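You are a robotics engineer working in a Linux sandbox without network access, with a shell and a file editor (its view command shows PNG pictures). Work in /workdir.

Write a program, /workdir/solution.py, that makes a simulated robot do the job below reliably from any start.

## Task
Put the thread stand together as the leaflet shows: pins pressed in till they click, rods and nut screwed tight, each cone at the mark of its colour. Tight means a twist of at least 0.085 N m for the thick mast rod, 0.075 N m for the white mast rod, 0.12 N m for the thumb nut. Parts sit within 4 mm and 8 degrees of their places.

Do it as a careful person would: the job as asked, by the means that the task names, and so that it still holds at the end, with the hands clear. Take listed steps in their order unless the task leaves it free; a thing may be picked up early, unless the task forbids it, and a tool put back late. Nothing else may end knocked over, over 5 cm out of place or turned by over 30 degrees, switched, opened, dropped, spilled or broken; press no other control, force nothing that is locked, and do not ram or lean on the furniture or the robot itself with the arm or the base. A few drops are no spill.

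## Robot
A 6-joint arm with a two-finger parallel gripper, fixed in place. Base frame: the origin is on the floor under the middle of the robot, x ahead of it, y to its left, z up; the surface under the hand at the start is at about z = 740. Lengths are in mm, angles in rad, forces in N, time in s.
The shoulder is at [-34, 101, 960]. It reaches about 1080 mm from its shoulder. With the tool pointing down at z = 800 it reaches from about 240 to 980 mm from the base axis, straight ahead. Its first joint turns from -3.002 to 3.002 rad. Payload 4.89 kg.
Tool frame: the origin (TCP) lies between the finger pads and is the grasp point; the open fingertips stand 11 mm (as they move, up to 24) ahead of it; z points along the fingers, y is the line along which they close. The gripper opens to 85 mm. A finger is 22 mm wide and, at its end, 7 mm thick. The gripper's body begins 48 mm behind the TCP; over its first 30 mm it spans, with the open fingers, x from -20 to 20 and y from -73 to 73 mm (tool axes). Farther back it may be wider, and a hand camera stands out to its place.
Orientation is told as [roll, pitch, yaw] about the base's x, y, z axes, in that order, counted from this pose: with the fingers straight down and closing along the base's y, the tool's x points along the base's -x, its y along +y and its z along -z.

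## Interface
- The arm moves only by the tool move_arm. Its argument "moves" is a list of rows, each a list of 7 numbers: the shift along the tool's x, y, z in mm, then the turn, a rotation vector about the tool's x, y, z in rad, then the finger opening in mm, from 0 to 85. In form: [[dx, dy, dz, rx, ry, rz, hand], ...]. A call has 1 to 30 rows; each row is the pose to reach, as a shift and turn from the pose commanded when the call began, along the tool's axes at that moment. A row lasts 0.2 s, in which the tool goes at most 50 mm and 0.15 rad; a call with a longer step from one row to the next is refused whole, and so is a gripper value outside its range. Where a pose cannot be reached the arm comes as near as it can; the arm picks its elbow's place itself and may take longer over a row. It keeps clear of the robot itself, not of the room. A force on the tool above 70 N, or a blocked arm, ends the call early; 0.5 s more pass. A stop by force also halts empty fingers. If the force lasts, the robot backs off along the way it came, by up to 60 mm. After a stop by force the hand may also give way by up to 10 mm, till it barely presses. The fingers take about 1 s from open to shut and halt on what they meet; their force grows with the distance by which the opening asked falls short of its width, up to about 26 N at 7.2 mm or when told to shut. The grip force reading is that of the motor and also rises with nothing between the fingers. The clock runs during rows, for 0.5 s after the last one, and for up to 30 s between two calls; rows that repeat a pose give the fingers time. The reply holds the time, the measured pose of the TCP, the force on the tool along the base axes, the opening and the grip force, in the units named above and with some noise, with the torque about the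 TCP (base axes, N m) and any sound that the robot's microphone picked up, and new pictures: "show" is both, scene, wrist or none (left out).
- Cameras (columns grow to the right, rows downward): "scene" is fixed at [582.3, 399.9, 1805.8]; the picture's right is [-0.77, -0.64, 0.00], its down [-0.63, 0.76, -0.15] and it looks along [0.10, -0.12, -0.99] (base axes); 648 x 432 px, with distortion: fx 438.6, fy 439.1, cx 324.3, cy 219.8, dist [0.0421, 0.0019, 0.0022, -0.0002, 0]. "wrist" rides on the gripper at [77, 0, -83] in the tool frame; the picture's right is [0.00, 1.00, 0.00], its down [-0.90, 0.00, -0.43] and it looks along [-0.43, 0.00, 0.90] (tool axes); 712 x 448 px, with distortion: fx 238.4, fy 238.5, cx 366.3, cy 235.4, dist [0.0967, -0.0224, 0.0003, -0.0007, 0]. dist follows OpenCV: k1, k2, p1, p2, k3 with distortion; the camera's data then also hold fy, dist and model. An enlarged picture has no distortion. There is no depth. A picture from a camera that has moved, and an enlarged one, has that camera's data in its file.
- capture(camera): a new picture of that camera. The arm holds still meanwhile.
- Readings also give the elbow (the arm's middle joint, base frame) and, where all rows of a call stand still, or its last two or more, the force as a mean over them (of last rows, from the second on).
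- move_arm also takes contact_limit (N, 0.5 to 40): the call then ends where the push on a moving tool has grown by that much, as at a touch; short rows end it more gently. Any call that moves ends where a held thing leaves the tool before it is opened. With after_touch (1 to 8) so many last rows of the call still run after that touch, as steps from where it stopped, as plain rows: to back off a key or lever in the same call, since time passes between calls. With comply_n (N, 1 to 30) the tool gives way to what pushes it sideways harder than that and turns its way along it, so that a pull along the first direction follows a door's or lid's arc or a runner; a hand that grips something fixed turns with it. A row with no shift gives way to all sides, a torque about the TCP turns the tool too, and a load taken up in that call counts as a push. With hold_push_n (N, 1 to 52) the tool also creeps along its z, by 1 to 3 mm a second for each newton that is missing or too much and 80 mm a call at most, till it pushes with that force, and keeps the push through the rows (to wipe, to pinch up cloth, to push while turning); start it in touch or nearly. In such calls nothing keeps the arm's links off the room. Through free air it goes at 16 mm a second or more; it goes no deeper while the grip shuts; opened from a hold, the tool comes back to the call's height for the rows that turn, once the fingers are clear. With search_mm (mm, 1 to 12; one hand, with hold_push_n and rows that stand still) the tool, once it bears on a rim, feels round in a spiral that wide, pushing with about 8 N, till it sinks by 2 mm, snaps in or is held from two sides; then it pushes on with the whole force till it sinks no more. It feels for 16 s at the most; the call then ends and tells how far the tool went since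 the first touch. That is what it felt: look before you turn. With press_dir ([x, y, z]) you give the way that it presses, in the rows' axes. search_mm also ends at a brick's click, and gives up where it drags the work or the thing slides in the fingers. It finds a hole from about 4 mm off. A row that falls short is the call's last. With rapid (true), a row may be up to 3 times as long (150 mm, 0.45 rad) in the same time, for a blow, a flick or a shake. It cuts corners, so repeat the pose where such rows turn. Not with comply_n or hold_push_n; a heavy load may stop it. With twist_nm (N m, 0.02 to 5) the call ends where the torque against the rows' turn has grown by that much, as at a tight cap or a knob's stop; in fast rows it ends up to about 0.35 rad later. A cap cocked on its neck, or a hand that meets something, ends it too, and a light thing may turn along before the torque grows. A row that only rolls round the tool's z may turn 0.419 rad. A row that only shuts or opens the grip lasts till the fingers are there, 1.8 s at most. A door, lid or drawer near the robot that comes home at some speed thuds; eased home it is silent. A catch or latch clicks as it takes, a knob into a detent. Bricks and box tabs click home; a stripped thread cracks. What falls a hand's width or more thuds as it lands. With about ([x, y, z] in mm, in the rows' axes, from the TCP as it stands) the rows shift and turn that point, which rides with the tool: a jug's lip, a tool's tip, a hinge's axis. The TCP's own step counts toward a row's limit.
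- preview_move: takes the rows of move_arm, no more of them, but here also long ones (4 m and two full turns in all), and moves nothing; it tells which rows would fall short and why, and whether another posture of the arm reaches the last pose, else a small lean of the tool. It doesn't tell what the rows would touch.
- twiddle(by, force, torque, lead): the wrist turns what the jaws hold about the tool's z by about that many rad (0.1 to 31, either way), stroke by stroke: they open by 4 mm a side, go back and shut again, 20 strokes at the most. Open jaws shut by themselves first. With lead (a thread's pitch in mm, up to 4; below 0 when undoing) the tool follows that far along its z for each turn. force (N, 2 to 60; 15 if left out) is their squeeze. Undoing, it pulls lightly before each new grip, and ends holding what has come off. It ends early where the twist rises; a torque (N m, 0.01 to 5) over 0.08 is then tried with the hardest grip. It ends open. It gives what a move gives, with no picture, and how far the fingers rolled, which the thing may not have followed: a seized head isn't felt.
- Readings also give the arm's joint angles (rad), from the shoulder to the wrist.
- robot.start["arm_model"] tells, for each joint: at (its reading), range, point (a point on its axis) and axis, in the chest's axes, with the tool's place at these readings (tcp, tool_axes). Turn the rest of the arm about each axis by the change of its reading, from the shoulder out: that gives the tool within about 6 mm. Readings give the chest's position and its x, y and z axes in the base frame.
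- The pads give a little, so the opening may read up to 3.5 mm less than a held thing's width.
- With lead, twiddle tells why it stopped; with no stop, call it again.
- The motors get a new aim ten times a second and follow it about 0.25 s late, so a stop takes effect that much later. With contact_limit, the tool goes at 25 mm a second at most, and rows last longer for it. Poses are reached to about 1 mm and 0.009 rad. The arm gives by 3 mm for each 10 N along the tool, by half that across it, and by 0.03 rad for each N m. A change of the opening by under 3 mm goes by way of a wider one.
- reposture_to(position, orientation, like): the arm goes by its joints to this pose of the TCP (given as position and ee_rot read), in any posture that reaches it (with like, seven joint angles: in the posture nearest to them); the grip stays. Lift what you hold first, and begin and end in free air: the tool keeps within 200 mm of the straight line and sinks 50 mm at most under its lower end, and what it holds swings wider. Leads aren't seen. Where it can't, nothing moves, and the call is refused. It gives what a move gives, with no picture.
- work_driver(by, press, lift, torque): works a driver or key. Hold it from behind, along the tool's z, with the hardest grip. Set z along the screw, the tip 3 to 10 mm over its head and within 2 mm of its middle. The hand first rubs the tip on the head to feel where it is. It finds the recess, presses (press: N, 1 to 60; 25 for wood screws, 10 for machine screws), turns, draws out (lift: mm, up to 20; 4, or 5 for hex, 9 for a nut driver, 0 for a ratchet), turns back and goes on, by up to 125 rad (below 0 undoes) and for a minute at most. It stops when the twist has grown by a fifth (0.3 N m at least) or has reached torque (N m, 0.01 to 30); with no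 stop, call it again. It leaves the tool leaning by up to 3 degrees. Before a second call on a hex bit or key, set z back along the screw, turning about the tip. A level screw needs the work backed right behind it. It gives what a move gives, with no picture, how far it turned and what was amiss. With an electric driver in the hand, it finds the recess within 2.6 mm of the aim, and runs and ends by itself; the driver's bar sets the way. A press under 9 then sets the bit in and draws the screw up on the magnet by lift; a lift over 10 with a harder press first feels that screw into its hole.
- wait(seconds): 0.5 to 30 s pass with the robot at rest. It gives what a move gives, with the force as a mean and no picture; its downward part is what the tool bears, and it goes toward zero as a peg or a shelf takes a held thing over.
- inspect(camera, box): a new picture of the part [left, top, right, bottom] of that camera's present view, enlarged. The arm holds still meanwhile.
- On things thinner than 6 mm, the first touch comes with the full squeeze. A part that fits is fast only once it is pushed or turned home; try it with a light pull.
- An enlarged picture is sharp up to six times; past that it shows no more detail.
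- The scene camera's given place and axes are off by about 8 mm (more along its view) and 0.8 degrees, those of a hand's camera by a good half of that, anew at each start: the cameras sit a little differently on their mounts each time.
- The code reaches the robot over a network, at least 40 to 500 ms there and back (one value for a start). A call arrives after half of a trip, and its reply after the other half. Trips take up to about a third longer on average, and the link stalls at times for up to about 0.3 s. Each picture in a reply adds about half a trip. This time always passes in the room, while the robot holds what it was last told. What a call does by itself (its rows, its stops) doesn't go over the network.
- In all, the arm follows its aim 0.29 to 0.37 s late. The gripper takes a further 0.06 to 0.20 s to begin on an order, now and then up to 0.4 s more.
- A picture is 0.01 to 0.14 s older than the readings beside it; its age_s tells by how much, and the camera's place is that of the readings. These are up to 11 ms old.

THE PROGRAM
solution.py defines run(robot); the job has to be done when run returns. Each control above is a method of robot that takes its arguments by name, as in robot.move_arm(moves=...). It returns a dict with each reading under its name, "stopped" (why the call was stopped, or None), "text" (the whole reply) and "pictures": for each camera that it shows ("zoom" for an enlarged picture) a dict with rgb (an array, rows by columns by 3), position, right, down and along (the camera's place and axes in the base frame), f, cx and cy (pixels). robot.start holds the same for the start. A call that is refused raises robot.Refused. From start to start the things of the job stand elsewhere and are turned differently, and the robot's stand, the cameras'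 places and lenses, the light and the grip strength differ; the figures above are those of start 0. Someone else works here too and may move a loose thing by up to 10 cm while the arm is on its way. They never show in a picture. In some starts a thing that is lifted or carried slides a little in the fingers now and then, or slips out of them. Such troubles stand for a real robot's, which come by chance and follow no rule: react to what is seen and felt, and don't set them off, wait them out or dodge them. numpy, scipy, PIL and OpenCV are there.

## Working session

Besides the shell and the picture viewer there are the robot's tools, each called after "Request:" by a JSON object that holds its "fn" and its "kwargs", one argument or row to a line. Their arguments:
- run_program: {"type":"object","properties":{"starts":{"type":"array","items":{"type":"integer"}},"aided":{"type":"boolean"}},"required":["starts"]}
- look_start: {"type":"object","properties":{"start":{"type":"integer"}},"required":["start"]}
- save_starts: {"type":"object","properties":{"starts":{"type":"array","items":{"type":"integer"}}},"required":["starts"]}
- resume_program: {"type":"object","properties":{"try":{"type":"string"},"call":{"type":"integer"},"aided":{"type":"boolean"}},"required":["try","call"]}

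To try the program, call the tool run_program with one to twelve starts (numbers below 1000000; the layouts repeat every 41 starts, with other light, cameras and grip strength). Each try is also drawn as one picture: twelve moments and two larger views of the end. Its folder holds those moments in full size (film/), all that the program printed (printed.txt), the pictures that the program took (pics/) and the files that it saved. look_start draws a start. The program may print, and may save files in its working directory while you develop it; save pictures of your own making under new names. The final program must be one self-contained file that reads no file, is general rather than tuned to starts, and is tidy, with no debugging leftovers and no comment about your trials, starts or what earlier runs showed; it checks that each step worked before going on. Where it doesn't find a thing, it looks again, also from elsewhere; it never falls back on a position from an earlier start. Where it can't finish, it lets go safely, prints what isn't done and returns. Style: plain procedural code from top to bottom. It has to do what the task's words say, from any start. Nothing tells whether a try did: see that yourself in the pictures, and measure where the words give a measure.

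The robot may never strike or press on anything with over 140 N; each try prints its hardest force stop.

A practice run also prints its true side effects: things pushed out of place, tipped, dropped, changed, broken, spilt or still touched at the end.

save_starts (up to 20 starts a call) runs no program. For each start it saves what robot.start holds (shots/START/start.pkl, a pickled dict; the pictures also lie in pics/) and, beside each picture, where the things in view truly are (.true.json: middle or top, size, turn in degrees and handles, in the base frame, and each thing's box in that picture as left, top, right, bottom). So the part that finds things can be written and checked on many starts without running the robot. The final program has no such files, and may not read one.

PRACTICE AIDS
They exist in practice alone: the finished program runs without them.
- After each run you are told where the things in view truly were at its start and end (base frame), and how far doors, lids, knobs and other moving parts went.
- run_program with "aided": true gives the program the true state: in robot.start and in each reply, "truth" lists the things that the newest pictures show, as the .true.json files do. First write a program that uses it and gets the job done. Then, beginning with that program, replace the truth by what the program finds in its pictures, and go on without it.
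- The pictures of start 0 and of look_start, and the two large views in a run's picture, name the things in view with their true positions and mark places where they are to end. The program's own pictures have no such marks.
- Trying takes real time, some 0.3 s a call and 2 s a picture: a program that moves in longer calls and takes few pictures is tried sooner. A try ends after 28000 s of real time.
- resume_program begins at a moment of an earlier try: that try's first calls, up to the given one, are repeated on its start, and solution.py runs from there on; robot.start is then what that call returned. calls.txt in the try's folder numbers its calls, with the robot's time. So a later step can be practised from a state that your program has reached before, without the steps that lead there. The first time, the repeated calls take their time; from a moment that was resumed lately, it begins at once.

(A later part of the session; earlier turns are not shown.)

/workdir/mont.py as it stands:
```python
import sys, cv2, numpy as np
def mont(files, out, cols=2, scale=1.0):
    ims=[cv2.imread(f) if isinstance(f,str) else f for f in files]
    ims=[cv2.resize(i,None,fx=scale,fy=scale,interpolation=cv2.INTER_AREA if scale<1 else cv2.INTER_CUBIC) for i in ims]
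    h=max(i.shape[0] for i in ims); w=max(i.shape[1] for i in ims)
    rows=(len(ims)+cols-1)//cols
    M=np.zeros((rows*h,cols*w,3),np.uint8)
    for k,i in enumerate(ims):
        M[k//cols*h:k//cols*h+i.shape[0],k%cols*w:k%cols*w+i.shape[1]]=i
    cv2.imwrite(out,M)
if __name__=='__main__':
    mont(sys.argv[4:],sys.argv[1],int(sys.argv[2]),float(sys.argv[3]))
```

```bash
cd /workdir && cat src/70_fit.py src/90_main.py dev/trace.py dev/dv.py pic.py
```

```text
# ---------------------------------------------------------------- fitting the parts

# Heights of a part's foot over the foot of its support: where they first meet, where it rests when
# lowered, and where it ends.
SEATS = {"thick rod": (28, 23, 16), "pin": (16, 13, 5), "holder": (70, 11, 11), "cone": (70, 11.5, 11.5),
         "white rod": (96, 92.5, 85), "ring": (96, 75.5, 75.5), "nut": (96, 94, 87.5)}
# The least twist that counts as tight, and the twist aimed for.
TWISTS = {"thick rod": (0.085, 0.19), "white rod": (0.075, 0.18), "nut": (0.12, 0.25)}
NUDGES = [(0, 0), (0, 0), (1.8, 0), (-1.8, 0), (0, 1.8), (0, -1.8), (3.6, 0), (-3.6, 0)]


def seat_point(step, height):
    return step.support.foot + step.support.axes @ [*step.offset[:2], height]


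def choose_seating(job, step):
    """The poses over the part's place and in it, or None where the hand has no room there."""
    rim, _, end = SEATS[step.kind]
    middle = natural_yaw(step.support.foot) + (1.2 if step.kind in TWISTS else 0.0)
    yaws = natural_yaw(step.support.foot) + YAWS
    if step.kind == "ring":
        spoke = bearing(tool_axes(holding_pose(job, job.held.foot, 0.0)) @ job.grip_axes[:, 0])
        yaws = middle + wrap(bearing(job.base.axes[:, 0]) + np.pi / 3 + THIRDS - spoke - middle)
    options = [(0.8 * abs(yaw - middle), [holding_pose(job, seat_point(step, height), yaw) for height in (rim + 40, end)])
               for yaw in yaws]
    return roomiest(job, options, hand_balls(job.grip_width + 14), known_things(job, job.held, job.base, step.support))


def take_aim(job, step):
    """Measure the held part and the top of its support in one enlarged picture."""
    rim = SEATS[step.kind][0]
    view = take_hand_picture(job, corners_of(job.held) + [seat_point(step, rim - 20) + [x, y, 0]
                                                          for x in (-15, 15) for y in (-15, 15)])
    measure_grip(job, view)
    if step.support.kind in TWISTS:
        confirm(job, view, [step.support], lean_freedoms(0.03))


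def lean_freedoms(angle):
    return [[0, 0, 0, angle, 0, 0], [0, 0, 0, 0, angle, 0]]


def lower_into_place(job, step, nudge):
    """Lower the held part till it rests on something. Returns how far it has then gone past the rim."""
    rim, rest, _ = SEATS[step.kind]
    yaw = job.pose[3]
    if step.kind == "ring":
        yaw += wrap(bearing(job.base.axes[:, 0]) + np.pi / 3 - bearing(job.held.axes[:, 0]), 2 * np.pi / 3)
    aside = turned(yaw) @ [*nudge, 0]
    if not move(job, holding_pose(job, seat_point(step, rim + 6) + aside, yaw), step=5.0, contact_limit=4):
        move(job, *(holding_pose(job, seat_point(step, height) + aside * (height > rim - 12), yaw)
                    for height in (rim - 10, rim - 16, rest - 10) if height >= rest - 10), step=2.0, contact_limit=3)
    return seat_point(step, rim)[2] - job.held.foot[2]


def holds_against_pull(job):
    """Whether the held part stays where it is when it is pulled lightly."""
    go(job, shifted(job.pose, 0.3 * mean_force(job)[2] * UP), step=1.0)
    start = job.pose
    if not move(job, shifted(start, 5 * UP), step=0.5, contact_limit=3.5):
        return False
    go(job, start, step=1.0)
    return True


def press_held_pin(job):
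    """Press the pin in by the grip on it. Returns whether it clicked and holds."""
    job.sounds = ""
    for _ in range(12):
        go(job, shifted(job.pose, -1.0 * UP), step=1.0, settle=2)
        if "snap" in job.sounds or job.reply["mean force"][2] > 18:
            break
    return "snap" in job.sounds and holds_against_pull(job)


def press_with_fingertips(job, pin):
    """Press a pin that stands in its socket till it clicks."""
    set_fingers(job, 0)
    top = point_on(pin, pin.shape.height) + fingertip_lead(0) * UP
    options = [(abs(yaw), [hand_pose(top + height * UP, natural_yaw(top) + yaw) for height in (25, -10)]) for yaw in YAWS]
    path = roomiest(job, options, hand_balls(0), known_things(job, pin))
    if path is None:
        raise Trouble("there is no room to press the pin")
    travel(job, path[0])
    job.sounds = ""
    move(job, shifted(path[1], -10 * UP), step=2.0, contact_limit=22)
    go_gently(job, path[0])
    if "snap" not in job.sounds:
        raise Trouble("the pin does not click")


def start_thread(job, step):
    """Give the held part its first half turn on the stud. Returns whether the thread has caught."""
    foot, yaw = job.held.foot + job.pose[:3] - job.tcp, job.pose[3]
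    others = known_things(job, job.held, job.base, step.support)
    stroke = []
    for angle in np.arange(0.15, 3.7, 0.15):
        pose = holding_pose(job, foot - angle / (2 * np.pi) * UP, yaw - angle)
        gaps = path_gaps(job, [pose], hand_balls(job.grip_width + 14), [o for o in others if o.kind != "ring"])
        if gaps is None or gaps.min() < 2 * TIGHT:
            break
        stroke.append(pose)
    go(job, *stroke, step=8.0)
    return holds_against_pull(job)


def mean_twist(job, readings):
    twists = []
    for _ in range(readings):
        mean_force(job, 0.5)
        twists.append(job.reply["ft_torque"][2])
    return np.mean(twists)


def come_over(job, thing, yaw):
    """Put the open fingers round a part that is on the stand, centred on it."""
    height, _, opening = GRIPS[thing.kind]
    set_fingers(job, opening)
    pose = hand_pose(point_on(thing, height + PAD_LEAD), yaw)
    travel(job, lifted(pose, moving_balls(job), point_on(thing, thing.shape.height)[2] + 16))
    confirm(job, take_hand_picture(job, corners_of(thing)), [thing], level_freedoms(4))
    straddle(job, thing, hand_pose(point_on(thing, height + PAD_LEAD), yaw))


def screw_tight(job, step):
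    """Run the part down its thread, then turn on in small steps till the measured twist is enough."""
    thing, (least, target) = step.part, TWISTS[step.kind]
    come_over(job, thing, natural_yaw(thing.foot) + 1.2)
    for _ in range(6):
        note_reply(job, job.robot.twiddle(by=25, force=25, torque=0.08, lead=1.0))
        adopt_measured_pose(job)
        job.opening = job.width
        if job.reply["stopped"]:
            break
    thing.foot = np.array([*thing.foot[:2], seat_point(step, SEATS[step.kind][2])[2]])
    set_fingers(job, GRIPS[thing.kind][2])
    pose = hand_pose(point_on(thing, GRIPS[thing.kind][0] + PAD_LEAD), natural_yaw(thing.foot) + 1.0)
    go(job, pose, step=8.0)
    slack = mean_twist(job, 8)
    set_fingers(job, 0)
    twist, start = 0.0, job.pose[3]
    while twist < target and start - job.pose[3] < 2.0:
        go(job, job.pose - [0, 0, 0, np.clip((target - twist) * 0.6, 0.02, 0.07), 0], step=8.0)
        twist = job.reply["ft_torque"][2] - slack
        if twist > target - 0.06:
            twist = mean_twist(job, 6) - slack
    set_fingers(job, GRIPS[thing.kind][2])
    rise_from(job, thing)
    if twist < least + 0.04:
        raise Trouble(f"the {thing.name} does not get tight")


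def seat_part(job, step):
    """Bring the held part to its place on the stand and leave it there."""
    path = choose_seating(job, step)
    if path is None:
        put_on_table(job)
        raise Trouble(f"the {step.part.name} has to be gripped another way")
    travel(job, path[0])
    locate_stand(job)
    rim, rest, end = SEATS[step.kind]
    for tries, nudge in enumerate(NUDGES):
        take_aim(job, step)
        depth = lower_into_place(job, step, nudge)
        if step.kind == "pin":
            step.fast = abs(depth) < 8 and press_held_pin(job)
            seated = step.fast or (depth > 2 and tries > 0)
        elif step.kind in TWISTS:
            seated = depth > 0.3 * (rim - rest) and start_thread(job, step)
        else:
            seated = depth > rim - rest - 5
        if seated:
            step.part.foot = seat_point(step, end if step.fast else rest)
            step.part.axes = turned(bearing(step.part.axes[:, 0]))
            return let_go(job, "seated")
        go_gently(job, shifted(job.pose, (seat_point(step, rim + 40) - job.held.foot)[2] * UP))
    raise Trouble(f"the {step.part.name} does not go into its place")


def check_seated(job, step):
    """Make sure, in a picture, that the part sits in its place."""
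    thing = step.part
    seat = thing.foot = seat_point(step, SEATS[step.kind][2])
    view = take_hand_picture(job, corners_of(thing))
    freedoms = lean_freedoms(0.1) if step.kind == "pin" else loose_freedoms(thing, 4)
    if not confirm(job, view, [thing], freedoms) or np.linalg.norm(thing.foot - seat) > 3.5:
        raise Trouble(f"the {thing.name} does not show in its place")


def do_step(job, step):
    if step.part is None:
        choices = [thing for thing in job.things if thing.name == step.name and thing.place in ("loose", "unseen")]
        step.part = min(choices, key=lambda thing: (thing.place == "unseen", np.linalg.norm(thing.foot - SHOULDER)))
    if step.part.place in ("loose", "unseen"):
        pick_up(job, step.part)
    if step.part.place == "held":
        seat_part(job, step)
    if not step.fast and step.kind == "pin":
        press_with_fingertips(job, step.part)
    elif not step.fast and step.kind in TWISTS:
        screw_tight(job, step)
    step.fast = True
    check_seated(job, step)
    step.part.place = "done"


# ---------------------------------------------------------------- the job

def leaflet_steps():
    """The steps in their order. Each part goes on the part of an earlier step, or on the base."""
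    def step(kind, after=None, colour=None, offset=np.zeros(3)):
        return SimpleNamespace(kind=kind, colour=colour, name=f"{colour} {kind}" if colour else kind,
                               after=after, offset=offset, support=None, part=None, fast=False)
    thick_rod = step("thick rod")
    pins = [step("pin", offset=SOCKET_RADIUS * heading(angle)) for angle in THIRDS]
    white_rod = step("white rod", thick_rod)
    return [thick_rod, *pins, *(step("holder", pin) for pin in pins),
            *(step("cone", pin, colour) for pin, colour in zip(pins, COLOURS)),
            white_rod, step("ring", white_rod), step("nut", white_rod)]


def start_job(robot, steps):
    job = SimpleNamespace(robot=robot, sounds="", opening=85.0, held=None, table=TABLE_HEIGHT, barriers=[],
                          mount=np.zeros(6), scene_mount=np.zeros(6), hand_wood=None)
    note_reply(job, robot.start)
    adopt_measured_pose(job)
    job.trust = 12
    job.hand_picture, job.hand_picture_tcp, job.hand_picture_axes = robot.start["pictures"]["wrist"], job.tcp, job.axes
    job.things = [Thing(kind, job.tcp, colour=colour, place="unseen") for kind, colour in
                  [("base", None), ("rack", None), *((step.kind, step.colour) for step in steps)]]
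    job.base = job.things[0]
    return job


def persist(job, tries, action, *arguments):
    """Do an action, and begin it anew from what is then seen if it does not work out."""
    for remaining in reversed(range(tries)):
        try:
            return action(job, *arguments)
        except Trouble as trouble:
            if not remaining:
                raise
            print(f"Trying again: {trouble}.")


def run(robot):
    steps = leaflet_steps()
    job = start_job(robot, steps)
    try:
        persist(job, 3, get_bearings)
        for step in steps:
            step.support = step.after.part if step.after else job.base
            persist(job, 6, do_step, step)
        print("The thread stand is assembled.")
    except Trouble as trouble:
        undone = [step.name for step in steps if step.part is None or step.part.place != "done"]
        print(f"Stopped: {trouble}. Not done: {', '.join(undone)}.")
    travel(job, drawn_in_pose(job, bearing(job.base.foot - SHOULDER)))


# ======== development tracing
import time as _time, pickle as _pickle, traceback as _tb
np.set_printoptions(precision=1, suppress=True, linewidth=200)
_LOG=open('trace.txt','w'); _S={'n':0,'depth':0,'truth':None,'job':None,'pic':0}
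def _log(*a):
    _LOG.write(f"[{_S['n']}] "+'  '*_S['depth']+' '.join(str(x) for x in a)+'\n'); _LOG.flush()
_KIND={'thread stand base':'base','cone holder':'holder','thread guide ring':'ring','spool pin':'pin','thick mast rod':'thick rod','white mast rod':'white rod','thumb nut':'nut','pin block':'rack'}
def _name(t): return _KIND.get(t['name'],t['name'].replace('thread ',''))
def _true(th):
    if not _S['truth']: return ''
    mid=point_on(th,th.shape.height/2)
    c=[(np.linalg.norm(np.array(t['centre'])-mid),i) for i,t in enumerate(_S['truth']) if _name(t)==th.name]
    if not c: return 'true:-'
    t=_S['truth'][min(c)[1]]
    return f"true-est={np.array(t['centre'])-mid} ttilt={t.get('tilt')} tyaw={t.get('yaw')}"
def _fmt(x):
    if isinstance(x,Thing): return f"<{x.name} {x.place} {x.foot} lean{np.degrees(np.arccos(np.clip(x.axes[2,2],-1,1))):.1f}>"
    if isinstance(x,np.ndarray) and x.shape==(5,): return f"{x[:3]}/{x[3]:.2f}/{x[4]:.2f}"
    if isinstance(x,(list,tuple)): return '['+' '.join(_fmt(y) for y in x[:4])+']'
    if isinstance(x,SimpleNamespace): return getattr(x,'name','')
    if isinstance(x,float): return f"{x:.3f}"
    return str(x)[:60]
class _Robot:
    def __init__(s,r): s.r=r; s.start=r.start; s.Refused=r.Refused
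    def __getattr__(s,k):
        f=getattr(s.r,k)
        def g(**kw):
            _S['n']+=1; r=f(**kw)
            if r.get('pictures'):
                _S['pic']+=1
                if 'truth' in r: _S['truth']=r['truth']
            else:
                std=('time_s','position','ee_rot','wrist_force','ft_torque','gripper_width','grasp_force','joint angles','elbow','chest','joints allow','stopped','mean force')
                extra=[l[:110] for l in r['text'].split('\n') if not l.startswith(std)]
                o={a:b for a,b in kw.items() if a!='moves'}
                _log(f". {k[:4]} {len(kw.get('moves',[]))} {o or ''} t={r['time_s']} p={r['position']} F={r.get('mean force',r['wrist_force'])} Tz={r['ft_torque'][2]} w={r['gripper_width']} {str(r['stopped'] or '')[:110]} {extra or ''}")
            return r
        return g
def _wrap(name):
    f=globals()[name]
    def g(*a,**k):
        _log('>',name,*[_fmt(x) for x in a[1:]]); _S['depth']+=1; t=_time.time()
        try: r=f(*a,**k)
        except Trouble as e:
            _S['depth']-=1; _log('!',name,e)
            if 'slipped out' in str(e) and not hasattr(e,'seen'):
                e.seen=1; job=a[0]; job.robot.wait(seconds=3); job.robot.capture(camera='wrist'); w=_S['truth'] or []; job.robot.capture(camera='scene')
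                _log('DROP',str(e),'tcp',job.tcp,'base',job.base.foot,{(t['name'],*t['centre'],t.get('tilt')) for t in w+(_S['truth'] or []) if _name(t) in str(e)})
            raise
        _S['depth']-=1
        if r is not None or _time.time()-t>20: _log('<',name,_fmt(r),f"{_time.time()-t:.0f}s")
        return r
    globals()[name]=g
for _n in 'get_bearings calibrate_hand_camera search refresh travel choose_grasp pick_up let_go put_on_table choose_seating lower_into_place holds_against_pull press_held_pin start_thread come_over screw_tight seat_part check_seated do_step locate_stand take_aim mean_twist press_with_fingertips find_lying'.split():
    if _n in globals(): _wrap(_n)
_confirm,_fit_things,_note_sighting=confirm,fit_things,note_sighting
def fit_things(*a,**k):
    q=_fit_things(*a,**k); _S['q']=q; return q
def confirm(job,view,things,*a,**k):
    f0=things[0].foot.copy(); ok=_confirm(job,view,things,*a,**k)
    _log('confirm' if ok else 'UNCONFIRMED','pic',_S['pic'],_fmt(things[0]),f"q={_S['q']:.2f} moved={things[0].foot-f0}",_true(things[0]))
    return ok
def note_sighting(job,seen):
    if any(t.name==seen.name and t.place=='unseen' for t in job.things): _log('SIGHTED',_fmt(seen),_true(seen))
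    _note_sighting(job,seen)
_measure_grip=measure_grip
def measure_grip(job,view):
    th=job.held; mid=point_on(th,th.shape.height/2)
    c=sorted([t for t in _S['truth'] or [] if _name(t)==th.name],key=lambda t:np.linalg.norm(np.array(t['centre'])-mid))
    if c: _log('INHAND',th.name,'tool-frame true-est',(np.array(c[0]['centre'])-mid)@job.axes,'tilt',c[0]['tilt'],'est lean %.1f'%np.degrees(np.arccos(min(1,th.axes[2,2]))))
    _pickle.dump(dict(pic=view.given,whole={'f':view.native_focal},mount=job.mount,hand=view.hand,thing=vars(copy(th)),truth=c[:1],others=[vars(t) for t in known_things(job,th)]),open(f"grip{_S['pic']:03d}.pkl",'wb'))
    return _measure_grip(job,view)
_run=run
def run(robot):
    try: _run(_Robot(robot))
    except Exception: _log(_tb.format_exc()); raise
"""dev helper: exec the source pieces"""
import glob, pickle, json, sys, os, time
sys.path.insert(0,'/workdir')
for f in sorted(glob.glob('/workdir/src/*.py')):
    exec(compile(open(f).read(), f, 'exec'))
make_thing=Thing
np.set_printoptions(precision=2, suppress=True, linewidth=170)
from mont import mont
def load_pic(path):
    c=json.load(open(path[:-4]+'.json'))
    for k in ('position','right','down','along'): c[k]=np.array(c[k],float)
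    c['rgb']=cv2.imread(path)[...,::-1].copy(); return c
def draw(view, things, others=(), scale=1, colour=(0,255,255), im=None, box=None):
    if im is None: im=cv2.resize(np.clip((view.rgb[...,::-1]/255.)**0.75*290,0,255).astype(np.uint8),None,fx=scale,fy=scale,interpolation=cv2.INTER_CUBIC)
    for t in things:
        o=visible_part(outline_of(t,view),view,[*things,*others])
        for u,v in (project(view,o[:,:3])+0.5)*scale-0.5: cv2.circle(im,(int(round(u)),int(round(v))),0 if scale==1 else 1,colour,-1)
    return im
def crop(im,view,thing,scale=1,size=(420,420)):
    c=(project(view,point_on(thing,thing.shape.height/2))+0.5)*scale
    return cv2.getRectSubPix(im,size,(float(c[0]),float(c[1])))
KIND={'thread stand base':'base','cone holder':'holder','thread guide ring':'ring','spool pin':'pin','thick mast rod':'thick rod','white mast rod':'white rod','thumb nut':'nut','pin block':'rack'}
def true_things(truth):
    out=[]
    for t in truth:
        k=KIND.get(t['name'],'cone' if t['name'].endswith('thread cone') else None)
        if k is None: continue
        yaw=np.radians(t['yaw']+{'base':210,'rack':90}.get(k,0))
        out.append(Thing(k,[*t['centre'][:2],t['foot_top_z'][0]],turned(yaw),t['name'].split()[0] if k=='cone' else None))
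    return out
import glob,sys
from mont import mont
d=sys.argv[1]; d=d if '_' in d else sorted(glob.glob(f'runs/{d}_*'))[0].split('/')[1]
f=[x for x in sorted(glob.glob(f'runs/{d}/pics/*.png'),key=lambda x:int(x.split('/')[-1].split('_')[0])) if not x.split('/')[-1].startswith('000')]
import cv2,numpy as np
ims=[]
for i in sys.argv[2:]:
    im=cv2.imread(f[int(i)-1]); im=np.clip((im/255.)**0.75*280,0,255).astype(np.uint8); cv2.putText(im,i,(5,20),0,0.7,(0,255,255),2); ims.append(im)
mont(ims,'tmp/a.png',2 if len(ims)<=4 else 3,1.0 if len(ims)<=4 else 0.75)
```

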